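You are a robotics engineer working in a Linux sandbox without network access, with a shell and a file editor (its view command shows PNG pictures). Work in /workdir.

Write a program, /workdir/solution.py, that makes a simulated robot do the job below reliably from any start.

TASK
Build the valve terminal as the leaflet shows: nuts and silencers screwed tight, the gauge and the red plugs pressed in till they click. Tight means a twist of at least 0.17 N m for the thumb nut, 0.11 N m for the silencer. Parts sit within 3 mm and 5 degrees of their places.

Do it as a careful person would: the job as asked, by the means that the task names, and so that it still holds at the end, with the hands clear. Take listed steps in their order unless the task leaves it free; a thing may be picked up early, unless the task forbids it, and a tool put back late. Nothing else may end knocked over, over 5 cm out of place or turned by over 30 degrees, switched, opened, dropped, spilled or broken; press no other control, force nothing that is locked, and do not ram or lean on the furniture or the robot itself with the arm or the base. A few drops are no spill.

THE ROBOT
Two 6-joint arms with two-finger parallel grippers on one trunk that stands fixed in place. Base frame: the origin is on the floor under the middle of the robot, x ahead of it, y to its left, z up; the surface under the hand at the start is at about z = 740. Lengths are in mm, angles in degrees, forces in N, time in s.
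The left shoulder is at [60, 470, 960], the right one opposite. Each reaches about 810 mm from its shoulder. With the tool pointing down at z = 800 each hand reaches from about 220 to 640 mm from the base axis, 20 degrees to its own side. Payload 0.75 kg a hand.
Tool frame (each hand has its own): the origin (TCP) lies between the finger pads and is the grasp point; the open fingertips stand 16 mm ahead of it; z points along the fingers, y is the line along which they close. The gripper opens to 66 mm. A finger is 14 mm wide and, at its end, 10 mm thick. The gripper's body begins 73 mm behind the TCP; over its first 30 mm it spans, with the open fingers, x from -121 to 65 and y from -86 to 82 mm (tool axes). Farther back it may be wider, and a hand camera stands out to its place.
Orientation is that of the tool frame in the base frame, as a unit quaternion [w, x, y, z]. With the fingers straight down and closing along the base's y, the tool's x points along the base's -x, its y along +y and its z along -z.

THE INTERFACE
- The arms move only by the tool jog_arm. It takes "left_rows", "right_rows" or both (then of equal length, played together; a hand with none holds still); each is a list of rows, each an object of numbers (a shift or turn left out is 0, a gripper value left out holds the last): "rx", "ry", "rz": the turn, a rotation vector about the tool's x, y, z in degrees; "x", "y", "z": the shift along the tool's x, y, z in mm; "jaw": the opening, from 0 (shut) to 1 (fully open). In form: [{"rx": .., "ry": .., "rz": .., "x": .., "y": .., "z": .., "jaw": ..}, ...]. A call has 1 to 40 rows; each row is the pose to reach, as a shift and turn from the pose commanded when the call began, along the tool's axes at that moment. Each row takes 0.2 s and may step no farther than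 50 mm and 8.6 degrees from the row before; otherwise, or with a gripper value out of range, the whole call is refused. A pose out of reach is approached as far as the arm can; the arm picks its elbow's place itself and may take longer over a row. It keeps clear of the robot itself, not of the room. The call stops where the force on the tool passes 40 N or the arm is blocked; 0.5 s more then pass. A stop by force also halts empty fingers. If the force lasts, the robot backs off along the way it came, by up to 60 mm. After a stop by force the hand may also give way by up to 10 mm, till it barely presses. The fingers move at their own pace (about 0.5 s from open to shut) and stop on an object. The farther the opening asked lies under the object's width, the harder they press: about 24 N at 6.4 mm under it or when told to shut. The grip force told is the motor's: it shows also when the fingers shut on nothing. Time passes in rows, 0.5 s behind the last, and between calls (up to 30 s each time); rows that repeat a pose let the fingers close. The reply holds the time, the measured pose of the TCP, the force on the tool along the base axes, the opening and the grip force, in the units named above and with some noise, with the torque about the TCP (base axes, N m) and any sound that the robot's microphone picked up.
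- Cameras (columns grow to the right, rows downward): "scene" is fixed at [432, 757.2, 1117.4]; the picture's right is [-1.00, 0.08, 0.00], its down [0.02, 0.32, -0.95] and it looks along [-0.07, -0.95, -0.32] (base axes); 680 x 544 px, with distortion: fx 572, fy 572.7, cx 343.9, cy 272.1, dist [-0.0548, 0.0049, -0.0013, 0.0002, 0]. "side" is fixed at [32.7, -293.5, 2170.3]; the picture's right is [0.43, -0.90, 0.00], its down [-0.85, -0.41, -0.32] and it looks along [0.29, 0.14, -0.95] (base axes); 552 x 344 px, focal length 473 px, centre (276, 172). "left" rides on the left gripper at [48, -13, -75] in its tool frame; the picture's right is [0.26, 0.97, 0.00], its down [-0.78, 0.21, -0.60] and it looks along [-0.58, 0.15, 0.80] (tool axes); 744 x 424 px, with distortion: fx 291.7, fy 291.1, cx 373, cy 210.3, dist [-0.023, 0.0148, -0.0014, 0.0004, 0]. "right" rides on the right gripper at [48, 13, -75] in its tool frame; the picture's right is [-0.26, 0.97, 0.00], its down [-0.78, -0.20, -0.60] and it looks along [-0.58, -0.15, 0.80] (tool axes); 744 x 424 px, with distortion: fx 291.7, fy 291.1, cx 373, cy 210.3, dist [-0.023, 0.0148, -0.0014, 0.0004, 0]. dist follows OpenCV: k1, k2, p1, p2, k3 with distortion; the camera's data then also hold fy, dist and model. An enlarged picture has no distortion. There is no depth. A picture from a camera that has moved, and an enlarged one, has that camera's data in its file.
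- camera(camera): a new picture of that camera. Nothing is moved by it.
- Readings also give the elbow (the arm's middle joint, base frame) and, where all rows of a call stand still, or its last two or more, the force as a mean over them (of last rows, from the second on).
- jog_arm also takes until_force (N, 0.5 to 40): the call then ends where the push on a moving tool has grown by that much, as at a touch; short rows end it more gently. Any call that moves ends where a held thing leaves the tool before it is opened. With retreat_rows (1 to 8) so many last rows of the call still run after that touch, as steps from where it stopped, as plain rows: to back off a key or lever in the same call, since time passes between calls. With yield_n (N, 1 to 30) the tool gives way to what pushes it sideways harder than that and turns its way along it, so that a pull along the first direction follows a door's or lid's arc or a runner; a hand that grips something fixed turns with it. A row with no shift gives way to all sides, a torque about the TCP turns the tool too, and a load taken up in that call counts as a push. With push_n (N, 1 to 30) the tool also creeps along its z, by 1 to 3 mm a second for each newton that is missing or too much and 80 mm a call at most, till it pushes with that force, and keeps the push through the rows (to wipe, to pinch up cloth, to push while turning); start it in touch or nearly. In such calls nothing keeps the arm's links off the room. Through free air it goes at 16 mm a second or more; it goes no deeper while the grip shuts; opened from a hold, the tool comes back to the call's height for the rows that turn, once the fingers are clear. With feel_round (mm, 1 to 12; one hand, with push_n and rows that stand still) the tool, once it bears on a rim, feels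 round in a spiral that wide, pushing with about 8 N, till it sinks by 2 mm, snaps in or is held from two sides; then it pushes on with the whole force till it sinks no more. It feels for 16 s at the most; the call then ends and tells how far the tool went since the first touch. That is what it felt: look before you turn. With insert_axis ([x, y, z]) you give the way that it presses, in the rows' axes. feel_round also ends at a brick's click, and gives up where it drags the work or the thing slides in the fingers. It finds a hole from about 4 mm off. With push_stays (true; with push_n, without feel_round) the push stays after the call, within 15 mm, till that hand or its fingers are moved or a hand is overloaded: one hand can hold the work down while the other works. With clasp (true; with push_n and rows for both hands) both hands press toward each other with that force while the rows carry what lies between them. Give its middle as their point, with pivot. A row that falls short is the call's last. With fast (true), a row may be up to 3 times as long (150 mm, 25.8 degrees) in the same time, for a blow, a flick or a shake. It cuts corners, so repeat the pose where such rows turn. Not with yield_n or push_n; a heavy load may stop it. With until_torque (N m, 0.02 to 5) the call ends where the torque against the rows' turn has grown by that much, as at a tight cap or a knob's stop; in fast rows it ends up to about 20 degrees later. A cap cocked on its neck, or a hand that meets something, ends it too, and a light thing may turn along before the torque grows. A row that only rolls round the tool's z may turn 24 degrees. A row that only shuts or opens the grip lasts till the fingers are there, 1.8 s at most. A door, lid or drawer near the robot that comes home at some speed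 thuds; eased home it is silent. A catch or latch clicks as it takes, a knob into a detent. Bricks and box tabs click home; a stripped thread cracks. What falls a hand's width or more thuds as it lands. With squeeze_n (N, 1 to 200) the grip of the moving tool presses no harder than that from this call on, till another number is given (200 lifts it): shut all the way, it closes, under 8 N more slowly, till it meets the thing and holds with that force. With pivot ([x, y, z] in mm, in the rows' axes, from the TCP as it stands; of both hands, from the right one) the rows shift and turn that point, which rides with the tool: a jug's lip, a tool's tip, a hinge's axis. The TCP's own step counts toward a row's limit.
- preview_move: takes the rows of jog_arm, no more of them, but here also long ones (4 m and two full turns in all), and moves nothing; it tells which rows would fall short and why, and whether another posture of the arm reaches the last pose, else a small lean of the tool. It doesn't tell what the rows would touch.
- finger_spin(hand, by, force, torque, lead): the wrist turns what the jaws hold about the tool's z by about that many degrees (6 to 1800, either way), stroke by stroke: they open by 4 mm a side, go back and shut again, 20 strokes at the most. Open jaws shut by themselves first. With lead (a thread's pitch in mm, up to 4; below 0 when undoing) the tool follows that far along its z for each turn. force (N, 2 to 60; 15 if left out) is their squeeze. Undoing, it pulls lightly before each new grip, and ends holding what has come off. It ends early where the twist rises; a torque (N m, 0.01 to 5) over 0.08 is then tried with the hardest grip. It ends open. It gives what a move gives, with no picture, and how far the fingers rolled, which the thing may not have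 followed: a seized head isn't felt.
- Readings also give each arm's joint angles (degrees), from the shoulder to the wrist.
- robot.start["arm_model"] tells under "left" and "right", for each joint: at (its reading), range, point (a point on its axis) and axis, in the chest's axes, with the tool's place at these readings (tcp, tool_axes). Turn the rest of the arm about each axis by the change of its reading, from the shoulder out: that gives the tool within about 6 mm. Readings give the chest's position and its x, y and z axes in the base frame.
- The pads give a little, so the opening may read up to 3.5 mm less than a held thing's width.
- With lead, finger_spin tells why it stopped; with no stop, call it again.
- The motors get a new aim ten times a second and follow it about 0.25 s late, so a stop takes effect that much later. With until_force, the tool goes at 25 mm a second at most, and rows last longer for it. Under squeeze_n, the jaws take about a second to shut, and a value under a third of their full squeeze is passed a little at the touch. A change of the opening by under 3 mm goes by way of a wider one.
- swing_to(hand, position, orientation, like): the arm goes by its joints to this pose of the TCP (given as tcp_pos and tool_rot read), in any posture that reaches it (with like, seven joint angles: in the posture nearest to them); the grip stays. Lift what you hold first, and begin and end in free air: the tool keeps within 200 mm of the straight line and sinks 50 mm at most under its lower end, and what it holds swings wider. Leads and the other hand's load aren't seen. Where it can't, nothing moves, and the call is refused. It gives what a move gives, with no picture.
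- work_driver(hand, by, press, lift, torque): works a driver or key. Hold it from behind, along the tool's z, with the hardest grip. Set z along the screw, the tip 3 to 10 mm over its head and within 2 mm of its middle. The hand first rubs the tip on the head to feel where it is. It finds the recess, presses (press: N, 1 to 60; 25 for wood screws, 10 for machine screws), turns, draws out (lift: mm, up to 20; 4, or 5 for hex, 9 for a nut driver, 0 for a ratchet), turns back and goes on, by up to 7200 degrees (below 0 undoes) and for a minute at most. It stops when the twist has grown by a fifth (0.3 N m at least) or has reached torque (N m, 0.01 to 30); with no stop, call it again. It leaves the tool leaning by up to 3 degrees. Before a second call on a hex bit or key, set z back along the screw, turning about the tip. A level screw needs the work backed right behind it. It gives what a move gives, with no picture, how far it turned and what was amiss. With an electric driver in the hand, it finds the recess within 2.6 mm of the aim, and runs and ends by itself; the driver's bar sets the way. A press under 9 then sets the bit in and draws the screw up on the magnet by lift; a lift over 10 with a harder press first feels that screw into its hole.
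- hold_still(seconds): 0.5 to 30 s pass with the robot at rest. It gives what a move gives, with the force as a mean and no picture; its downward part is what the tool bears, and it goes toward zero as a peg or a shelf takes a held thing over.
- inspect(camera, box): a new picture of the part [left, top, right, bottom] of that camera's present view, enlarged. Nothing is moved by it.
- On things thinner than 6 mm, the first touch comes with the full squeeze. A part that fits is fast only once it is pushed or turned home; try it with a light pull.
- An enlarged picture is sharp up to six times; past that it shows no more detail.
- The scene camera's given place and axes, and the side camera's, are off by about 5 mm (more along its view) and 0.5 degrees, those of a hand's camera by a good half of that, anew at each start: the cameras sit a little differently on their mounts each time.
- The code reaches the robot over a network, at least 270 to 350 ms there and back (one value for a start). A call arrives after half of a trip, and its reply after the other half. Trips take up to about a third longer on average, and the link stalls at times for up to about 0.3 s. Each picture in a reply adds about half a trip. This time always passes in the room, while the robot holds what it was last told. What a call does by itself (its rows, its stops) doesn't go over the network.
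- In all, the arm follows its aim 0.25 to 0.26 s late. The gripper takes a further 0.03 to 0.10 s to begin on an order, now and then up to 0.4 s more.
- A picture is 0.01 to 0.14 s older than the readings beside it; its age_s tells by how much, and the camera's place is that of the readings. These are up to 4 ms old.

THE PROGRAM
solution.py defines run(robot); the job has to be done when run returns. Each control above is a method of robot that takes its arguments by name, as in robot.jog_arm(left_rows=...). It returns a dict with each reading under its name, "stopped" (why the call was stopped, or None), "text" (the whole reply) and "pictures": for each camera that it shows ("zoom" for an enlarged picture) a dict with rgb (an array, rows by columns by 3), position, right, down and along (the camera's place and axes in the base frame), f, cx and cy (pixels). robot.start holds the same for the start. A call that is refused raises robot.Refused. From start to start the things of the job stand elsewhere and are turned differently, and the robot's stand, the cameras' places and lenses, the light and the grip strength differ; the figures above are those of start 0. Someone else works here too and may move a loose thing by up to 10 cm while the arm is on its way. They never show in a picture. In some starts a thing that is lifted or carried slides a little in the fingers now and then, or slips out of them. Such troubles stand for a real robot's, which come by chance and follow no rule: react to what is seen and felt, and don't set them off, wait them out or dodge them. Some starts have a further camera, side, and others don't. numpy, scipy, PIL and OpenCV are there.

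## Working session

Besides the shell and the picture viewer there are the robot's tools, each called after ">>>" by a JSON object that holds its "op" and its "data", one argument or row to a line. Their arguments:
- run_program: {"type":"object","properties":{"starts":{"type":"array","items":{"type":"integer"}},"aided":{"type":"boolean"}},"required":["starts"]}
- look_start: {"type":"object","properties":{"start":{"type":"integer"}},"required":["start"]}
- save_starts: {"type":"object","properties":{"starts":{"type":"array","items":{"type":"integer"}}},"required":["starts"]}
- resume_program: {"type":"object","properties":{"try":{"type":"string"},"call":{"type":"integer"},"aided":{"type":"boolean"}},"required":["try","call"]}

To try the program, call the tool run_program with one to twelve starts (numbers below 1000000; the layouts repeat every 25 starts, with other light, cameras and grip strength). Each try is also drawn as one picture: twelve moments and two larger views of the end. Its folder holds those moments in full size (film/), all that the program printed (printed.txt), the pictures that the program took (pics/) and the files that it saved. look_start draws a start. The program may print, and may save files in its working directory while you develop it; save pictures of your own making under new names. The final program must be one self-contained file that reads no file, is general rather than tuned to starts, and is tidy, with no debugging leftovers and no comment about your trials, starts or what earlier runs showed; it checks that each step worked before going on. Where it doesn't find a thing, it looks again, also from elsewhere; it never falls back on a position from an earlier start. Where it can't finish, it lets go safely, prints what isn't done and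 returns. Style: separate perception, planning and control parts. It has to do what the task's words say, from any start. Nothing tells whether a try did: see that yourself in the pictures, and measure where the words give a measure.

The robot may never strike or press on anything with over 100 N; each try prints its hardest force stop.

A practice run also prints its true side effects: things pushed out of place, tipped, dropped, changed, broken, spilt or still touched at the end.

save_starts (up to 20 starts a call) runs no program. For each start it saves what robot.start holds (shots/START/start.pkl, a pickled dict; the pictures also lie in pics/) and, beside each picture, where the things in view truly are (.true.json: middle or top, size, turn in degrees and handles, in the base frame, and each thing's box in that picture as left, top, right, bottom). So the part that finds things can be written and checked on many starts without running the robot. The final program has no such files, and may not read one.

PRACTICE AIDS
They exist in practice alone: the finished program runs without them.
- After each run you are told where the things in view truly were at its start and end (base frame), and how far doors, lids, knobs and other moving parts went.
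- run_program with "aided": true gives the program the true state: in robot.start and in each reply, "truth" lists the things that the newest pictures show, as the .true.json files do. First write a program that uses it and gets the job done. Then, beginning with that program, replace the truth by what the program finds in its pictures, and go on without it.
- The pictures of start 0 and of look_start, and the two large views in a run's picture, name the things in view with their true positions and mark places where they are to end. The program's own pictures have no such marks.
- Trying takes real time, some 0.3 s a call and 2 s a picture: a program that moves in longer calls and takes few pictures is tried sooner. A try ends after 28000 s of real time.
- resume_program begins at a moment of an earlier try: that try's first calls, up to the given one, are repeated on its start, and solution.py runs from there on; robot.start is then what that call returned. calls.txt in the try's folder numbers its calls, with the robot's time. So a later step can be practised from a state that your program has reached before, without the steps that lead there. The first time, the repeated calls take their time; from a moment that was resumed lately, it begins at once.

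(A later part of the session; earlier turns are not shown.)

```bash
cd /workdir && cat src/30_fit.py src/35_detect.py
```

```text
# ======================================================================================
# Perception: pictures, and fitting a shape's edges to them
# ======================================================================================

COLOUR_AXES = np.array([[1 / 3, 1 / 3, 1 / 3], [0.8, -0.8, 0], [-0.4, -0.4, 0.8]], np.float32)


class Picture:
    """A picture without distortion. `frame` is the camera's pose: x right, y down, z along."""

    def __init__(self, data):
        self.f, self.centre = float(data["f"]), np.array([data["cx"], data["cy"]], float)
        rgb = np.ascontiguousarray(data["rgb"][..., :3])
        if data.get("dist") is not None:
            lens = np.array([[self.f, 0, data["cx"] - 0.5], [0, data["fy"], data["cy"] - 0.5], [0, 0, 1]])
            plain = np.array([[self.f, 0, data["cx"] - 0.5], [0, self.f, data["cy"] - 0.5], [0, 0, 1]])
            maps = cv2.initUndistortRectifyMap(lens, np.array(data["dist"]), None, plain, rgb.shape[1::-1], cv2.CV_32F)
            rgb = cv2.remap(rgb, *maps, cv2.INTER_CUBIC, borderMode=cv2.BORDER_REPLICATE)
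        self.centre -= 0.5
        self.rgb = rgb
        self.size = np.array(rgb.shape[1::-1])
        axes = np.column_stack([data["right"], data["down"], data["along"]])
        self.frame = pose(data["position"], Rotation.from_matrix(axes).as_matrix())
        self._blurred = {}

    def mat_colour(self):
        """The colour in which the mat shows, or None when little of it does."""
        colours = self.rgb[::4, ::4].reshape(-1, 3).astype(float)
        red, green, blue = colours.T
        mat = colours[(green > 1.1 * red) & (green < 1.65 * red) & (green > 0.97 * blue) & (green > 60)]
        return np.median(mat, axis=0) if len(mat) > 0.04 * len(colours) else None

    def balance(self, mat_colour):
        """Takes out the camera's brightness and colour cast."""
        rgb = self.rgb * (np.array(MAT) / mat_colour)
        glare = (self.rgb.max(2) > 250) & (self.rgb.min(2) > 150)
        rgb[glare] = rgb[glare].max(1, keepdims=True)
        self.rgb = np.clip(rgb.round(), 0, 255).astype(np.uint8)

    def project(self, points):
        """Pixels of points given in the camera's frame."""
        return points[..., :2] / np.maximum(points[..., 2:], 1e-3) * self.f + self.centre

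    def rays(self, pixels):
        flat = (pixels - self.centre) / self.f
        return np.concatenate([flat, np.ones_like(flat[..., :1])], -1)

    def shows(self, pixels, margin=0.0):
        return np.all((pixels >= margin) & (pixels <= self.size - 1 - margin), axis=-1)

    def colours_at(self, pixels, blur):
        """Brightness and two colour differences at a two-dimensional array of pixels."""
        if blur not in self._blurred:
            self._blurred[blur] = cv2.GaussianBlur(self.rgb.astype(np.float32) @ COLOUR_AXES.T, (0, 0), blur)
        pixels = pixels.astype(np.float32)
        return cv2.remap(self._blurred[blur], pixels, None, cv2.INTER_LINEAR, borderMode=cv2.BORDER_REPLICATE)


@dataclass
class Hits:
    depth: np.ndarray
    body: np.ndarray
    solid: np.ndarray
    normal: np.ndarray
    colour: np.ndarray


def cast_rays(bodies, rays):
    """What rays from the camera meet first; the bodies' frames are given in the camera's frame."""
    count = len(rays)
    hits = Hits(np.full(count, np.inf), np.full(count, -1), np.full(count, -1), np.zeros((count, 3)),
                np.zeros((count, 3)))
    for index, body in enumerate(bodies):
        rotation = body.frame[:3, :3]
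        depth, solid, normal = body.shape.cast(-body.frame[:3, 3] @ rotation, rays @ rotation)
        nearer = depth < hits.depth
        hits.depth[nearer], hits.body[nearer], hits.solid[nearer] = depth[nearer], index, solid[nearer]
        hits.normal[nearer] = normal[nearer] @ rotation.T
        hits.colour[nearer] = body.shape.colours[solid[nearer]]
    return hits


def expected_colours(hits, up):
    """The colours that hits should show, and by how much the light may change their brightness."""
    level = np.clip(hits.normal @ up, 0, 1)
    colours = hits.colour @ COLOUR_AXES.T * (0.62 + 0.38 * level)[:, None]
    return colours, colours[:, 0] * (0.3 - 0.18 * level) + 4


@dataclass
class EdgeSamples:
    """Points on a shape's visible edges, with the change of colour that is expected across each."""
    edge: np.ndarray
    share: np.ndarray
    points: np.ndarray
    pixels: np.ndarray
    normals: np.ndarray
    contrast: np.ndarray

    def pick(self, chosen):
        return EdgeSamples(*(values[chosen] for values in vars(self).values()))


def sample_edges(picture, body, others, up, step, guard):
    """Samples the body's edges, leaving out what is hidden or lies within `guard` pixels of a nearer thing."""
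    shape = body.shape
    edges = shape.facing_edges(inverse(body.frame)[:3, 3])
    ends = apply(body.frame, shape.edge_ends[edges])
    lengths = np.linalg.norm(ends[:, 1] - ends[:, 0], axis=1) * picture.f / np.maximum(ends[..., 2].mean(1), 40)
    along = np.r_[0, np.cumsum(lengths)]
    marks = np.arange(step / 2, along[-1], step)
    which = np.searchsorted(along, marks) - 1
    share = (marks - along[which]) / lengths[which]
    direction = ends[which, 1] - ends[which, 0]
    seen = ends[which, 0] + share[:, None] * direction
    pixels = picture.project(seen)
    tangent = picture.project(seen + 0.1 * unit(direction)) - pixels
    normals = unit(tangent[:, ::-1] * [1, -1])
    samples = EdgeSamples(edges[which], share, apply(inverse(body.frame), seen), pixels, normals, seen)
    samples = samples.pick((seen[:, 2] > 15) & picture.shows(pixels, 4))
    if len(samples.edge) > 1500:
        samples = samples.pick(np.linspace(0, len(samples.edge) - 1, 1500).astype(int))
    count, depth = len(samples.edge), samples.contrast[:, 2]
    offsets = np.array([-1.0, 1.0, 0.0, -guard, guard])[:, None, None]
    hits = cast_rays([body] + others, picture.rays((samples.pixels + offsets * samples.normals).reshape(-1, 2)))
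    colours, doubt = expected_colours(hits, up)
    colours, doubt = colours.reshape(5, count, 3), doubt.reshape(5, count)
    owner, solid, near = hits.body.reshape(5, count), hits.solid.reshape(5, count), hits.depth.reshape(5, count)
    normal = hits.normal.reshape(5, count, 3)
    visible = (near[2] > depth - 0.4) & ((owner[:2] == 0) & (solid[:2] == shape.edge_owner[samples.edge])).any(0)
    visible &= ~((owner[3:] > 0) & (near[3:] < depth - 2 - 3 * guard * depth / picture.f)).any(0)
    alike = np.all(hits.colour[:count] == hits.colour[count:2 * count], axis=1)
    visible &= ~alike | (np.sum(normal[0] * normal[1], 1) < 0.5)
    contrast = colours[1] - colours[0]
    contrast[:, 0] = np.sign(contrast[:, 0]) * np.maximum(np.abs(contrast[:, 0]) - 0.8 * (doubt[0] + doubt[1]), 0)
    contrast[alike | (owner[:2] < 0).any(0)] = 0
    samples.contrast = contrast
    return samples.pick(visible)


def edge_response(picture, samples, pixels, pitch):
    """How strongly the picture shows each sample's edge at pixels (samples x places x 2), from 0 to 1."""
    across = samples.normals[:, None] * pitch
    change = picture.colours_at(pixels + across, 0.8 * pitch) - picture.colours_at(pixels - across, 0.8 * pitch)
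    known = np.linalg.norm(samples.contrast, axis=1) > 10
    signed = np.einsum("npk,nk->np", change, unit(samples.contrast))
    strength = np.where(known[:, None], np.maximum(signed, 0), 0.6 * np.linalg.norm(change, axis=2))
    return strength / (strength + 12)


def find_edges(picture, samples, pitch, reach):
    """The three best edges across each sample: their offsets in pixels and their strengths."""
    offsets = np.arange(-reach - 1, reach + 2) * pitch
    response = edge_response(picture, samples, samples.pixels[:, None] + offsets[:, None] * samples.normals[:, None],
                             pitch)
    before, here, after = response[:, :-2], response[:, 1:-1], response[:, 2:]
    peaks = np.where((here > before) & (here >= after) & (here > 0.17), here, 0)
    places = offsets[1:-1] + pitch * 0.5 * (before - after) / np.minimum(before - 2 * here + after, -1e-6)
    best = np.argsort(-peaks, axis=1)[:, :3]
    strengths = np.take_along_axis(peaks, best, 1)
    return np.where(strengths > 0, np.take_along_axis(places, best, 1), 1e3), strengths


def edges_shown(picture, samples, frame):
    """For each sample with a clear contrast: whether the picture shows it there when the shape has that pose."""
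    samples = samples.pick(np.linalg.norm(samples.contrast, axis=1) > 10)
    if not len(samples.edge):
        return np.zeros(0, bool)
    seen = apply(frame, samples.points)
    across = samples.normals * (1 + 0.4 * picture.f / seen[:, 2:])
    colours = picture.colours_at(picture.project(seen) + np.array([-across, across]), 0.8)
    change = np.sum((colours[1] - colours[0]) * unit(samples.contrast), axis=1)
    return change > 4 + 0.08 * np.linalg.norm(samples.contrast, axis=1)


def best_shift(picture, samples, pitch, reach):
    """The shift of all samples within the picture at which they meet the most edges."""
    samples = samples.pick(np.linspace(0, len(samples.edge) - 1, min(len(samples.edge), 250)).astype(int))
    line = np.arange(-int(reach / pitch), int(reach / pitch) + 1) * pitch
    shifts = np.stack(np.meshgrid(line, line), -1).reshape(-1, 2)
    scores = edge_response(picture, samples, samples.pixels[:, None] + shifts, pitch).mean(0)
    return shifts[np.argmax(scores * (1 - 0.15 * np.sum(shifts ** 2, 1) / reach ** 2))]


def pixel_jacobian(picture, frame, points, normals):
    """How far points move along their normals in the picture for a twist in the body's frame."""
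    seen = apply(frame, points)
    pull = np.c_[normals, -np.sum(normals * seen[:, :2], 1) / seen[:, 2]] * (picture.f / seen[:, 2:])
    pull = pull @ frame[:3, :3]
    return np.c_[pull, np.radians(np.cross(points, pull))]


@dataclass
class Fit:
    """A shape's pose in the camera's frame; `information` is what the pictures alone tell of its twist."""
    frame: np.ndarray
    information: np.ndarray
    support: float
    samples: int


def fit_shape(pictures, shape, guess, prior, others, up, slack):
    """Fits the shape to pictures taken from one place.

    `guess` is its pose in the camera's frame, `prior` the covariance of a twist about that pose, `others`
    are the bodies round it, and `slack` (mm) is how far to the side it is looked for."""
    frame, weight_of_prior = guess, np.linalg.inv(prior)
    distance = max(apply(guess, shape.middle)[2], 60)
    sharpest = max(picture.f for picture in pictures)
    coarse = np.clip(slack * sharpest / distance / 6, 1, max(1, min(shape.radius, 25) * sharpest / distance / 12))
    pitches = [2 ** level for level in range(int(round(np.log2(coarse))), -1, -1)]
    samples = sample_edges(pictures[0], Body(shape, frame), others, up, 3, 2)
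    if len(samples.edge) > 10 and slack * pictures[0].f / distance > 4:
        pitch = max(1, int(pitches[0] * pictures[0].f / sharpest))
        shift = best_shift(pictures[0], samples, pitch, min(slack * pictures[0].f / distance, 25 * pitch))
        frame = moved(frame, np.r_[shift, 0] * np.median(apply(frame, samples.points)[:, 2]) / pictures[0].f)
    for pitch, reach in [(pitches[0], 6)] + [(pitch, 4) for pitch in pitches] + [(1, 3)]:
        found = []
        for picture in pictures:
            own = max(1, int(round(pitch * picture.f / sharpest)))
            samples = sample_edges(picture, Body(shape, frame), others, up, 3, 2 + own * reach / 2)
            if len(samples.edge):
                found.append((picture, samples, own, *find_edges(picture, samples, own, reach)))
        if not found:
            return Fit(guess, np.zeros((6, 6)), 0.0, 0)
        for tolerance in reach * np.array([0.6, 0.45, 0.35, 0.3]):
            information, pull = np.zeros((6, 6)), np.zeros(6)
            for picture, samples, own, offsets, strengths in found:
                now = np.sum((picture.project(apply(frame, samples.points)) - samples.pixels) * samples.normals, 1)
                misses = offsets - now[:, None]
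                scale = np.maximum(tolerance * own, 0.12 * picture.f / distance)
                weights = strengths / (1 + (misses / scale) ** 2) ** 2
                chosen = weights.argmax(1)[:, None]
                miss, weight = np.take_along_axis(misses, chosen, 1)[:, 0], np.take_along_axis(weights, chosen, 1)[:, 0]
                noise = 0.5 * own + 0.1 * picture.f / distance
                weight = weight * min(1.0, 60 / len(miss)) / noise ** 2
                jacobian = pixel_jacobian(picture, frame, samples.points, samples.normals)
                information += jacobian.T @ (jacobian * weight[:, None])
                pull += jacobian.T @ (miss * weight)
            away = pose_twist(inverse(guess) @ frame)
            frame = frame @ twist_pose(np.linalg.solve(information + weight_of_prior, pull - weight_of_prior @ away))
    shown = np.concatenate([edges_shown(picture, samples, frame) for picture, samples, *_ in found])
    return Fit(frame, information, shown.sum() / max(len(shown), 1), len(shown))


def dial_turn(picture, frame):
    """How far a fitted gauge must be turned about its axis to match the green arc on its dial."""
    ring = circle(ARC_RADIUS, DIAL_HEIGHT, corners=180)
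    green = -picture.colours_at(picture.project(apply(frame, ring))[None], 1)[0, :, 1]
    return heading(np.clip((green - np.median(green)) / np.ptp(green) - 0.25, 0, 0.25) @ ring) - ARC_ANGLE


# ======================================================================================
# Perception: finding loose things in wide pictures
# ======================================================================================

PALETTE = np.array([MAT, ALUMINIUM, GREY, DARK, BLACK, WHITE, BLUE, GREEN, ORANGE, RED, BRASS, OLIVE, BRONZE], float)
SHADES = np.array([(0.62, 1.45), (0.25, 1.3), (0.28, 1.3), (0.25, 1.7), (0.2, 2.0), (0.4, 1.2)] + 7 * [(0.33, 1.3)])
WORST_MISFIT = 90
UNKNOWN = -1


def palette_indices(colours):
    return np.linalg.norm(np.asarray(colours, float)[..., None, :] - PALETTE, axis=-1).argmin(-1)


def colour_misfits(rgb):
    """How badly each colour of the palette explains each pixel, in any shade that the light may give it."""
    rgb = cv2.GaussianBlur(rgb.astype(np.float32), (0, 0), 0.6)
    power = np.sum(rgb ** 2, 2)
    misfits = []
    for colour, shades in zip(PALETTE.astype(np.float32), SHADES.astype(np.float32)):
        along, strength = rgb @ colour, colour @ colour
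        shade = np.clip(along / strength, *shades)
        doubt = 3 + 0.017 * np.sqrt(power) + 0.17 * shade * max(0, np.linalg.norm(colour - colour.mean()) - 20)
        misfits.append(np.clip(10 * (power - 2 * shade * along + shade ** 2 * strength) / doubt ** 2, 0, WORST_MISFIT))
    return np.array(misfits).astype(np.uint8)


class View:
    """A wide picture, with what each pixel should show of the things that are known so far."""

    def __init__(self, picture, camera):
        self.picture, self.camera, self.eye = picture, camera, camera[:3, 3]
        self.misfits = colour_misfits(picture.rgb)
        self.depth = np.full(picture.rgb.shape[:2], np.inf, np.float32)
        self.expected = np.full(picture.rgb.shape[:2], UNKNOWN, np.int8)
        self._background = None

    def add(self, body, colours_known=True):
        seen = Body(body.shape, inverse(self.camera) @ body.frame)
        corners, size = apply(seen.frame, body.shape.corners), self.picture.size
        outline = self.picture.project(corners) if corners[:, 2].min() > 1 else np.array([0 * size, size])
        (left, top), (right, bottom) = (np.clip([outline.min(0), outline.max(0) + 2], 0, size) // 2).astype(int)
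        if right <= left or bottom <= top or corners[:, 2].max() < 1:
            return
        hits = cast_rays([seen], self.picture.rays(2 * grid(range(top, bottom), range(left, right))[:, ::-1] + 0.5))
        colours = palette_indices(body.shape.colours)[hits.solid] if colours_known else np.full(len(hits.solid), UNKNOWN)
        depth, colours = (values.reshape(bottom - top, -1).repeat(2, 0).repeat(2, 1) for values in (hits.depth, colours))
        window = np.s_[2 * top:2 * bottom, 2 * left:2 * right]
        nearer = depth < self.depth[window]
        self.depth[window][nearer], self.expected[window][nearer] = depth[nearer], colours[nearer]
        self._background = None

    @property
    def background(self):
        """How badly the known things explain each pixel; below zero where nothing can be told."""
        if self._background is None:
            self._background = np.full(self.expected.shape, WORST_MISFIT, np.int16)
            for index in np.unique(self.expected):
                reach = 11 if index == UNKNOWN else 5
                near = cv2.dilate((self.expected == index).astype(np.uint8), np.ones((reach, reach), np.uint8)) > 0
                self._background[near] = np.minimum(self._background[near],
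                                                    -1 if index == UNKNOWN else self.misfits[index][near])
            self._background[[0, -1]] = self._background[:, [0, -1]] = -1
        return self._background

    def _look_up(self, points, shifts):
        """The pixel of each point at each shift, as a flat index, and whether it shows."""
        rotation, picture = self.camera[:3, :3], self.picture
        x, y, z = (((points - self.eye) @ rotation).T[:, None].astype(np.float32)
                   + (shifts @ rotation).T[..., None].astype(np.float32))
        scale = np.float32(picture.f) / np.maximum(z, 1)
        u, v = (np.clip(values * scale + np.float32(centre + 0.5), 0, size - 1).astype(np.int32)
                for values, centre, size in zip((x, y), picture.centre, picture.size))
        pixel = v * picture.size[0] + u
        return pixel, (z < self.depth.take(pixel) + 6) & (self.background.take(pixel) >= 0)

    def shows(self, points):
        return self._look_up(points, np.zeros((1, 3)))[1][0]

    def evidence(self, points, colours, shifts):
        """For each shift: how much better points of these colours would explain the picture, and how many show."""
        pixel, shown = self._look_up(points, shifts)
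        gain = self.background.take(pixel) - self.misfits.take(pixel + colours * self.depth.size)
        return np.sum(gain * shown, -1) / WORST_MISFIT, shown.sum(-1)

    def blobs(self, shape):
        """Directions from the eye toward the patches in this shape's colour that nothing known explains."""
        mask = self.misfits[palette_indices(shape.colours[0])] < 0.35 * WORST_MISFIT
        mask &= self.background > 0.6 * WORST_MISFIT
        _, _, stats, middles = cv2.connectedComponentsWithStats(mask.astype(np.uint8))
        u, v = middles[1:].round().astype(int).T
        area = stats[1:, 4] * (np.minimum(self.depth[v, u], 600) / self.picture.f) ** 2
        chosen = (area > 45) & (area < 2500 + 8 * shape.radius ** 2) & (stats[1:, 4] > 14)
        return self.picture.rays(middles[1:][chosen]) @ self.camera[:3, :3].T


@functools.cache
def surface_points(shape, direction, step):
    """Points of the shape that show along a direction, `step` mm apart across it, and their colours."""
    along = unit(np.array(direction))
    across = turn_between(Z, along)[:, :2].T
    reach = 1.1 * np.abs((shape.corners - shape.middle) @ across.T).max(0)
    rays = 400 * along + grid(span(reach[0], step), span(reach[1], step)) @ across
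    eye = shape.middle - 400 * along
    depth, solid, _ = shape.cast(eye, rays)
    hit = solid >= 0
    return eye + rays[hit] * depth[hit, None], palette_indices(shape.colours)[solid[hit]]


@dataclass
class Match:
    """A pose of a thing; `score` is the area (mm²) of the pictures that it explains, `quality` the share."""
    frame: np.ndarray
    score: float
    quality: float


def best_match(views, shape, frames, shifts, step):
    """The best of these poses of the shape, each tried at all of the level shifts."""
    best = Match(frames[0], -np.inf, 0.0)
    for frame in frames:
        gain, shown, whole = np.zeros(len(shifts)), np.zeros(len(shifts)), 1
        for view in views:
            direction = np.round(5 * unit(shape.middle - (view.eye - frame[:3, 3]) @ frame[:3, :3]))
            points, colours = surface_points(shape, tuple(direction), step)
            more = view.evidence(apply(frame, points), colours, shifts)
            gain, shown, whole = gain + more[0], shown + more[1], max(whole, len(points))
        index = gain.argmax()
        if gain[index] * step ** 2 > best.score:
            best = Match(moved(frame, shifts[index]), gain[index] * step ** 2, gain[index] / max(shown[index], whole))
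    return best


def refined(views, shape, match, yaws, reach, step):
    """The best pose near a match."""
    middle = apply(match.frame, shape.middle)
    frames = [pose(middle) @ yawed(yaw) @ moved(match.frame, -middle) for yaw in yaws]
    return best_match(views, shape, frames, grid(span(reach, reach / 3), span(reach, reach / 3), [0]), step)


def clearest(views, point, count):
    """The views that show the most round this point, from the nearest."""
    around = point + grid(span(16, 8), span(16, 8), [0])
    merits = np.array([view.shows(around).mean() ** 2 / np.linalg.norm(point - view.eye) for view in views])
    return [views[index] for index in np.argsort(-merits)[:count] if merits[index] > 0]


def match_at_rest(views, kind, rest, eye, ray, level):
    """The best pose of a part that rests that way on the level, with its first solid on the ray."""
    shape, on_end = kind.shape, kind.is_round and abs(rest[2, 2]) > 0.9
    turn_step, step = (6, 3.0) if kind is BAR else (20, max(1.8, shape.radius / 11))
    frames = [yawed(yaw) @ rest for yaw in ([0] if on_end else range(0, 180 if kind is BAR else 360, turn_step))]
    keys = [apply(frame, shape.centres[0]) for frame in frames]
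    frames = [moved(frame, eye + ray * (level + key[2] - eye[2]) / ray[2] - key) for frame, key in zip(frames, keys)]
    match = best_match(views, shape, frames, grid(span(8, 4), span(8, 4), [0]), step)
    for scale in (1.0, 0.5):
        if kind is BAR:
            match = best_match(views, shape, [match.frame], np.outer(span(90, 5), match.frame[:3, 1]), step)
        match = refined(views, shape, match, [0] if on_end else scale * span(turn_step / 2, turn_step / 4), 5 * scale, step)
    return match


def match_at_blob(views, kind, eye, ray, level):
    """The pose at rest on that level in which a part of this kind best explains a patch of its colour.

    Standing upright is favoured, and tried again where another rest does better."""
    matches = []
    views = clearest(views, eye + ray * (level + 15 - eye[2]) / ray[2], 3)
    for rest in kind.rests():
        matches.append(match_at_rest(views, kind, rest, eye, ray, level))
        if matches[-1].quality > (0.72 if kind.is_round else 0.5):
            break
    best = max(matches, key=lambda match: match.score)
    if best is matches[0]:
        return best
    again = match_at_rest(views, kind, kind.rests()[0], apply(best.frame, kind.shape.centres[0]), -Z, level)
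    standing = max(matches[0], again, key=lambda match: match.score)
    return standing if 1.25 * standing.score > best.score else best


def find_parts(views, kind, count, levels_under):
    """Poses of at most `count` parts of this kind, which then count as known in the views.

    `levels_under(eye, ray)` gives the heights of the faces on which a thing seen that way may rest."""
    blobs = [(view.eye, ray) for view in views for ray in view.blobs(kind.shape) if ray[2] < -0.1]
    blobs.sort(key=lambda blob: unit(blob[1])[2])
    matches, tried = [], []
    for eye, ray in blobs:
        if sum(match.quality > 0.55 for match in matches) >= 2 * count:
            break
        if any(np.linalg.norm(np.cross(unit(ray), point - eye)) < reach for point, reach in tried):
            continue
        for level in levels_under(eye, ray):
            match = match_at_blob(views, kind, eye, ray, level)
            tried.append((eye + ray * (level + 15 - eye[2]) / ray[2], 8))
            if match.quality > 0.3:
                matches.append(match)
            if match.quality > 0.5:
                tried.append((apply(match.frame, kind.shape.centres[0]), kind.shape.radii[0] * 0.8))
    found = []
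    while matches and len(found) < count:
        match = matches.pop(int(np.argmax([match.score * match.quality for match in matches])))
        middle = apply(match.frame, kind.shape.middle)
        again = best_match(clearest(views, middle, 5), kind.shape, [match.frame], np.zeros((1, 3)), 2.0)
        note('match', kind.name, middle, match.frame[2, :3], heading(match.frame[:, 0]), match.score, match.quality, again.quality)
        if again.quality > 0.3:
            found.append(match.frame)
            for view in views:
                view.add(Body(kind.shape, match.frame))
    return found


def bar_slide(picture, frame, others):
    """How far a bar whose long edges fit must slide along itself to cover the brass that the picture shows."""
    half = int(BAR.shape.corners[:, 1].max())
    seen = apply(frame, grid((-5.5, 5.5), span(half + 70, 1), [10]))
    pixels = picture.project(seen)
    shown = picture.shows(pixels, 2) & (seen[:, 2] > 15) & (cast_rays(others, picture.rays(pixels)).depth > seen[:, 2] - 8)
    bright, reddish, bluish = picture.colours_at(pixels[None], 1)[0].T
    is_brass = (bluish < -0.22 * bright) & (np.abs(reddish - 0.15 * bright) < 0.25 * bright)
    votes = (shown * np.where(is_brass, 1, -1)).reshape(2, -1).sum(0)
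    slides = span(70, 1)
    return slides[np.argmax(np.convolve(votes, np.ones(2 * half + 1), "valid") - 0.3 * np.abs(slides))]


def find_leaflet(views, station):
    """The leaflet's pose; it stands somewhere behind the manifold and faces the robot."""
    behind = station @ pose((370, -60, -MANIFOLD_HEIGHT))
    match = best_match(views, LEAFLET, [behind @ yawed(yaw) for yaw in span(36, 9)],
                       grid(span(140, 20), span(300, 30), [0]), 25)
    for scale in (1.0, 0.5, 0.2):
        match = refined(views, LEAFLET, match, scale * span(6, 2), 24 * scale, 12)
    note('leaflet', match.frame[:3, 3], heading(match.frame[:, 0]), match.quality)
    return match.frame if match.quality > 0.15 else None
```

```bash
cd /workdir && cat src/42_calibration.py src/44_world.py src/46_eye.py
```

```text
# ======================================================================================
# Perception: where the hands and their cameras truly are
# ======================================================================================

def read_pose(reply, hand):
    w, x, y, z = reply[hand + "_tool_rot"]
    return pose(reply[hand + "_tcp_pos"], Rotation.from_quat([x, y, z, w]).as_matrix())


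class Calibration:
    """Each joint's offset, each camera's shift on its mount and the manifold's pose, from sightings of the manifold."""

    ARM_DOUBT = (1.5, 1.5, 2.0, 4.0, 4.0, 4.0, 2.5, 2.5, 2.5, 0.3, 0.3, 0.3)
    MANIFOLD_DOUBT = (200.0, 200.0, 1.0, 0.005, 0.005, 20.0)
    AHEAD = pose((400, -60, TABLE_TOP + MANIFOLD_HEIGHT))
    MISFIT = spread(0.3, 0.3, 0.3, 0.12, 0.12, 0.1)

    def __init__(self, start):
        self.linkages = {hand: Linkage(hand, start) for hand in HANDS}
        self.nominal_mounts = {hand: inverse(read_pose(start, hand)) @ Picture(start["pictures"][hand]).frame
                               for hand in HANDS}
        self.prior = spread(*(2 * self.ARM_DOUBT + self.MANIFOLD_DOUBT))
        self.covariance = self.prior
        self.values = np.zeros(30)
        self.sightings = []

    def offsets(self, hand):
        return self.values[12 * HANDS.index(hand):][:6]

    def mount(self, hand):
        return self.nominal_mounts[hand] @ twist_pose(self.values[12 * HANDS.index(hand) + 6:][:6])

    def tool(self, hand, joints):
        return self.linkages[hand].forward(joints + self.offsets(hand))

    def joints_for(self, hand, tools):
        return self.linkages[hand].backward(tools) - self.offsets(hand)

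    def camera(self, hand, joints):
        return self.tool(hand, joints) @ self.mount(hand)

    def joints_of_picture(self, hand, picture, near):
        return self.linkages[hand].backward(picture.frame @ inverse(self.nominal_mounts[hand]), near)

    def knows(self, hand):
        return sum(sighting[0] == hand for sighting in self.sightings)

    @property
    def station(self):
        return self.AHEAD @ twist_pose(self.values[24:])

    def _predict(self, hand, joints):
        """The manifold's pose in the camera's frame, and how each value moves it in its own frame."""
        seen = inverse(self.camera(hand, joints)) @ self.station
        jacobian = np.zeros((6, 30))
        first = 12 * HANDS.index(hand)
        twists = self.linkages[hand].twists(joints + self.offsets(hand))
        jacobian[:, first:first + 6] = -adjoint(inverse(self.station)) @ twists
        jacobian[:, first + 6:first + 12] = -adjoint(inverse(seen))
        jacobian[:, 24:] = np.eye(6)
        return seen, jacobian

    def expect(self, hand, joints):
        """The manifold's pose in the camera's frame, with its covariance."""
        seen, jacobian = self._predict(hand, joints)
        return seen, jacobian @ self.covariance @ jacobian.T + 4 * self.MISFIT

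    def learn(self, hand, joints, fit):
        weight = np.linalg.inv(np.linalg.inv(fit.information + 1e-6 * np.eye(6)) + self.MISFIT)
        self.sightings.append((hand, joints, fit.frame, weight))
        for _ in range(6):
            information = np.linalg.inv(self.prior)
            pull = -information @ self.values
            for hand, joints, frame, weight in self.sightings:
                seen, jacobian = self._predict(hand, joints)
                miss = pose_twist(inverse(seen) @ frame)
                if len(self.sightings) > 8:
                    weight = weight / (1 + miss @ weight @ miss / 30)
                information += jacobian.T @ weight @ jacobian
                pull += jacobian.T @ weight @ miss
            self.covariance = np.linalg.inv(information)
            step = self.covariance @ pull
            self.values = self.values + step
            if np.abs(step).max() < 0.2:
                break


def onto_level(picture, camera, pixels, height):
    """Where the rays through the pixels meet the level plane at that height."""
    rays = picture.rays(np.asarray(pixels, float)) @ camera[:3, :3].T
    return camera[:3, 3] + rays * ((height - camera[2, 3]) / np.minimum(rays[..., 2:], -1e-3))


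def find_port_grid(picture, camera):
    """The manifold's pose in the camera's frame, from the two rows of blue ports; None when they don't show."""
    red, green, blue = np.moveaxis(picture.rgb.astype(np.float32) + 8, 2, 0)
    mask = (blue > 1.4 * red) & (blue > 1.12 * green) & (blue > 60)
    stats = cv2.connectedComponentsWithStats(mask.astype(np.uint8))[2][1:]
    whole = picture.shows(stats[:, :2], 1) & picture.shows(stats[:, :2] + stats[:, 2:4], 1)
    stats = stats[whole & (stats[:, 4] > 15) & (stats[:, 4] < 2500)]
    pixels = stats[:, :2] + (stats[:, 2:4] - 1) / 2
    top = TABLE_TOP + MANIFOLD_HEIGHT
    spots = onto_level(picture, camera, pixels, top + PORT_TOP) @ [1, 1j, 0]
    ports = grid(PORTS, VALVE_PLACES, [PORT_TOP - 0.5])
    gaskets = grid((-12, 4, 20), VALVE_PLACES, [0])[None] + 6 * Y
    pattern = (ports - ports[0]) @ [1, 1j, 0]
    lens = np.array([[picture.f, 0, picture.centre[0]], [0, picture.f, picture.centre[1]], [0, 0, 1]])
    best, darkest = None, 0.9
    for first, last in itertools.permutations(spots, 2):
        scale = (last - first) / pattern[4]
        misses = np.abs((first + scale * pattern)[:, None] - spots)
        met = misses.min(1) < 6
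        if not 0.7 < abs(scale) < 1.4 or met.sum() < 9:
            continue
        guess = inverse(camera) @ pose((first.real, first.imag, top)) @ yawed(np.angle(scale, True)) @ pose(-ports[0])
        vector, shift = cv2.solvePnPRefineLM(ports[met], pixels[misses.argmin(1)[met]], lens, None,
                                             cv2.Rodrigues(guess[:3, :3])[0], guess[:3, 3:].copy())
        frame = pose(shift[:, 0], cv2.Rodrigues(vector)[0])
        brightness = np.mean(picture.colours_at(picture.project(apply(frame, gaskets)), 1)[..., 0])
        beside = np.mean(picture.colours_at(picture.project(apply(frame, gaskets + 8 * Y)), 0.5)[..., 0])
        if brightness / beside < darkest:
            best, darkest = frame, brightness / beside
    return best


# ======================================================================================
# Perception: what is known of the table
# ======================================================================================

@dataclass(eq=False)
class Part:
    kind: Kind
    frame: np.ndarray

    @property
    def middle(self):
        return apply(self.frame, self.kind.shape.middle)

    @property
    def outline(self):
        return apply(self.frame, skin(self.kind.shape.solids, 12))

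    @property
    def is_upright(self):
        return self.frame[2, 2] > 0.9


class World:
    """The station, the leaflet and the loose parts.

    `seated` tells for each step whose part is in place how far above its seat it stands. `turned_home` holds the
    steps whose parts have been screwed down, and `fast` those whose parts have clicked in or been found tight.
    `failed_picks` are the poses in which a hand has not got hold of a part."""

    def __init__(self, calibration):
        self.calibration = calibration
        self.leaflet = None
        self.loose = []
        self.seated = {}
        self.turned_home = set()
        self.fast = set()
        self.failed_picks = []

    @property
    def station(self):
        return self.calibration.station

    def fixtures(self, without=None):
        return ([Body(shape, self.station) for shape in (MANIFOLD, BENCH) if shape is not without]
                + [Body(step.kind.shape, self.station @ raised(step.seat, height))
                   for step, height in self.seated.items() if step is not without])

    def bodies(self, without=None):
        """All that is known, save one shape, seated step or loose part."""
        return (self.fixtures(without) + ([] if self.leaflet is None else [Body(LEAFLET, self.leaflet)])
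                + [Body(part.kind.shape, part.frame) for part in self.loose if part is not without])

    def wanted(self, kind):
        """How many parts of this kind should still lie about."""
        return sum(step.kind is kind and step not in self.seated for step in STEPS)

    def loose_of(self, kind):
        return [part for part in self.loose if part.kind is kind]

    def astray(self, step):
        """The loose parts of the step's kind that lie on its seat, though not as they should."""
        seat = apply(self.station @ step.seat, step.kind.shape.middle)
        return [part for part in self.loose_of(step.kind) if np.linalg.norm((part.middle - seat)[:2]) < 13]

    def expect_seated(self, step):
        """Takes the step's part to be in place till a look tells otherwise."""
        self.loose = [part for part in self.loose if part not in self.astray(step)]
        self.seated.setdefault(step, step.start_height)

    def see_height(self, step, height):
        """A picture is less exact than a count of turns, so it overrules only one that is clearly wrong."""
        if step.thread and abs(height - self.seated[step]) > 2.5:
            self.seated[step] = float(np.clip(height - 0.5, 0, step.start_height))

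    def unseat(self, step, offset):
        """The step's part is not in place: it lies at that pose in the seat's frame, or (None) somewhere else."""
        del self.seated[step]
        self.turned_home.discard(step)
        self.fast.discard(step)
        if offset is not None:
            self.loose.append(Part(step.kind, self.station @ step.seat @ offset))

    def is_done(self, step):
        return step in self.seated and (step.fixing == "set" or step in self.fast)

    def neighbours(self, part):
        """The loose parts that lie near enough to this one to be in a hand's way, the nearest first."""
        gaps = {other: np.linalg.norm(other.outline[:, None] - part.outline, axis=2).min()
                for other in self.loose if other is not part}
        return sorted((other for other in gaps if gaps[other] < 100), key=gaps.get)

    def lacking(self, part):
        """The world as it would be without that loose part."""
        world = copy.copy(self)
        world.loose = [other for other in self.loose if other is not part]
        return world

    def levels_under(self, eye, ray):
        """The heights of the level faces on which a thing may rest that is seen along the ray."""
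        levels = []
        for solid in MANIFOLD.solids[:2] + BENCH.solids[1::-1]:
            level = apply(self.station, solid.top[0])[2]
            point = apply(inverse(self.station), eye + ray * (level + 12 - eye[2]) / ray[2])[:2]
            inside = min(np.min(point - solid.top[0, :2]), np.min(solid.top[2, :2] - point))
            levels += [level] * bool(inside > -3)
            if inside > 15:
                break
        return levels

    def take_stock(self, views):
        """Finds the leaflet and all loose parts anew."""
        found = find_leaflet(views, self.station)
        self.leaflet = self.leaflet if found is None else found
        if self.leaflet is not None:
            for view in views:
                view.add(Body(LEAFLET, self.leaflet), colours_known=False)
        self.loose = [Part(kind, frame) for kind in KINDS if self.wanted(kind)
                      for frame in find_parts(views, kind, self.wanted(kind), self.levels_under)]


class Eye:
    """What the camera on one hand tells of the station, of a loose part and of the part in the hand."""

    def __init__(self, robot, arm, world):
        self.robot, self.arm, self.world = robot, arm, world
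        self.hand, self.calibration = arm.hand, world.calibration
        self.mat_colour = np.array(MAT)
        self.pictures = []

    @property
    def camera(self):
        return self.calibration.camera(self.hand, self.arm.joints)

    def _fingers(self):
        return Body(Shape(finger_solids(self.arm.opening)), self.arm.tool)

    def shoot(self, focus=None, margin=14.0):
        """Takes a picture, and an enlarged one of what it shows of the body in focus."""
        wide = Picture(self.robot.camera(camera=self.hand)["pictures"][self.hand])
        self.arm.joints = self.calibration.joints_of_picture(self.hand, wide, self.arm.joints)
        if wide.mat_colour() is not None:
            self.mat_colour = wide.mat_colour()
        self.pictures = [wide]
        if focus is not None:
            shape = focus.shape
            around = shape.middle + (shape.corners - shape.middle) * (1 + margin / shape.radius)
            pixels = wide.project(apply(inverse(self.camera) @ focus.frame, around))
            self._enlarge(pixels[wide.shows(pixels, -40)])
        for picture in self.pictures:
            picture.balance(self.mat_colour)

    def _enlarge(self, pixels):
        whole = self.pictures[0].size
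        share = np.max(np.ptp(pixels, axis=0) / whole) if len(pixels) else 1.0
        if share < 0.85:
            size = whole * max(share, 1 / 6)
            corner = np.clip((pixels.min(0) + pixels.max(0) - size) / 2, 0, whole - size)
            box = np.r_[corner, corner + size].round().astype(int).tolist()
            self.pictures.append(Picture(self.robot.inspect(camera=self.hand, box=box)["pictures"]["zoom"]))

    def view(self):
        """A new wide picture in which to look for loose parts."""
        self.shoot()
        view = View(self.pictures[0], self.camera)
        view.add(self._fingers(), colours_known=False)
        for body in self.world.fixtures():
            view.add(body)
        return view

    def _in_view(self, bodies):
        """The bodies and the fingers in the camera's frame."""
        return [Body(body.shape, inverse(self.camera) @ body.frame) for body in bodies + [self._fingers()]]

    def _fit(self, shape, guess, prior, others, slack, pictures=None):
        """Fits a shape to the last pictures; `guess` and `others` are given in the base frame, the fit in the camera's."""
        back = inverse(self.camera)
        fit = fit_shape(pictures or self.pictures, shape, back @ guess, prior, self._in_view(others), back[:3, 2], slack)
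        note_fit(self, shape, back @ guess, fit, self._in_view(others))
        return fit

    def _try(self, kind, guess, doubt, axes, others, slack):
        """Fits a part from a guess with that doubt along these axes. The bar's ends are looked for all along it."""
        into_part = np.kron(np.eye(2), guess[:3, :3].T @ axes)
        fit_from = functools.partial(self._fit, kind.shape, prior=into_part @ spread(*doubt) @ into_part.T, others=others,
                                     slack=max(slack, 2 * doubt[0]), pictures=self.pictures[::-1])
        fit = fit_from(guess)
        slide = bar_slide(self.pictures[0], fit.frame, self._in_view(others)) if kind is BAR else 0
        if abs(slide) > 3:
            note("slide", slide)
            slid = fit_from(self.camera @ fit.frame @ pose(slide * Y))
            return slid if slid.support > fit.support + 0.03 else fit
        return fit

    def _fit_part(self, kind, rounds, axes, others, slack, is_resting=False):
        """The pose of a part, or None. Rounds of guesses, each with its doubt, are tried till one fits well.

        The first round is favoured, and for a resting part so is a pose that is upright and neither hovers nor sinks."""
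        best, best_merit = None, 0.45
        for index, tries in enumerate(rounds):
            for guess, doubt in tries:
                fit = self._try(kind, guess, doubt, axes, others, slack)
                merit = fit.support - 0.12 * bool(index)
                if is_resting:
                    hovering = abs(kind.shape.lowest(self.camera @ fit.frame) - kind.shape.lowest(guess))
                    merit -= 0.035 * max(hovering - 2, 0) + 0.04 * (guess[2, 2] < 0.9)
                if merit > best_merit and fit.samples >= 40:
                    best, best_merit = fit.frame, merit
            if best_merit > 0.72:
                break
        if kind is GAUGE and best is not None and best[:3, 2] @ unit(best[:3, 3]) < -0.3:
            best = best @ yawed(dial_turn(self.pictures[-1], best))
        return None if best is None else self.camera @ best

    def station(self, held=()):
        """The station's pose as the last pictures show it, or None. Each sighting improves the calibration."""
        if self.calibration.knows(self.hand):
            seen, prior = self.calibration.expect(self.hand, self.arm.joints)
        else:
            seen, prior = find_port_grid(self.pictures[0], self.camera), spread(4, 4, 8, 5, 8, 2)
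            if seen is None:
                return None
        for slack in (2 * np.sqrt(prior[0, 0] + prior[1, 1]), 3):
            shift = self.camera @ seen @ inverse(self.world.station)
            others = [Body(body.shape, shift @ body.frame) for body in self.world.fixtures(without=MANIFOLD)]
            fit = self._fit(MANIFOLD, self.camera @ seen, prior, others + list(held), slack)
            seen = fit.frame
            if slack < 4 and fit.support > 0.72:
                self.calibration.learn(self.hand, self.arm.joints, fit)
                return self.camera @ fit.frame
        return None

    def loose_part(self, part):
        """Where and how a loose part lies, from near by; None when it is not there."""
        kind = part.kind
        self.shoot(Body(kind.shape, part.frame))
        level_axis = min(part.frame[:3, :2].T, key=lambda axis: abs(axis[2]))
        spot = pose((*part.middle[:2], kind.shape.lowest(part.frame))) @ yawed(heading(level_axis))
        at_rest = []
        for rest in kind.rests():
            yaws = range(0, 360, 90 if not kind.is_round else 360 if abs(rest[2, 2]) > 0.9 else 40)
            at_rest.append([(spot @ yawed(yaw) @ rest, (5, 5, 1.5, 1, 1, 15)) for yaw in yaws])
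        likely = [(part.frame, (5, 5, 1.5, 0.4, 0.4, 5))] + ([] if part.frame[2, 2] > 0.995 else at_rest.pop(0))
        rounds = [likely, [(part.frame, (7, 7, 4, 5, 5, 10))], *at_rest]
        frame = self._fit_part(kind, rounds, np.eye(3), self.world.bodies(without=part), 10, is_resting=True)
        note_truth("loose", part.kind, frame, self)
        return frame

    def shoot_load(self, load):
        self.shoot(load, margin=18)

    def station_past(self, load):
        """The station's pose in new pictures of the held part, or else the pose that is known."""
        in_tool = inverse(self.arm.tool) @ load.frame
        self.shoot_load(load)
        station = self.station([Body(load.shape, self.arm.tool @ in_tool)])
        return self.world.station if station is None else station

    def held_part(self, kind, guess):
        """Where the last pictures show the part in the hand; None when they don't."""
        tool = self.arm.tool
        doubts = [(1.5, 0.7, 0.7 if kind.is_round else 1.5, 0.7, 2, 2), (5, 1.5, 5, 2, 10, 6)]
        frame = self._fit_part(kind, [[(guess, doubt)] for doubt in doubts], tool[:3, :3], self.world.bodies(), 3)
        if frame is not None and kind in (NUT, PLUG):
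            # The fingers hide its sides, so the picture gives its direction but not its distance.
            middle, expected = (apply(place, kind.shape.middle) for place in (frame, guess))
            ray = middle - self.camera[:3, 3]
            frame = moved(frame, ray * ((expected - middle) @ tool[:3, 2]) / (ray @ tool[:3, 2]))
        note_truth("held", kind, frame, self)
        return frame

    def seated_part(self, step):
        """The pose of the step's part in the frame of its seat; None when it isn't near where it should be."""
        place = raised(step.seat, self.world.seated[step])
        self.shoot(Body(step.kind.shape, self.world.station @ place))
        station = self.station()
        station = self.world.station if station is None else station
        rounds = [[(station @ place, doubt)] for doubt in ((0.4, 0.4, 2, 1.5, 1.5, 1.5), (4, 4, 6, 8, 8, 8))]
        frame = self._fit_part(step.kind, rounds, np.eye(3), self.world.bodies(without=step), 3)
        note_truth("seat", step.kind, frame, self)
        return None if frame is None else inverse(station @ step.seat) @ frame
```

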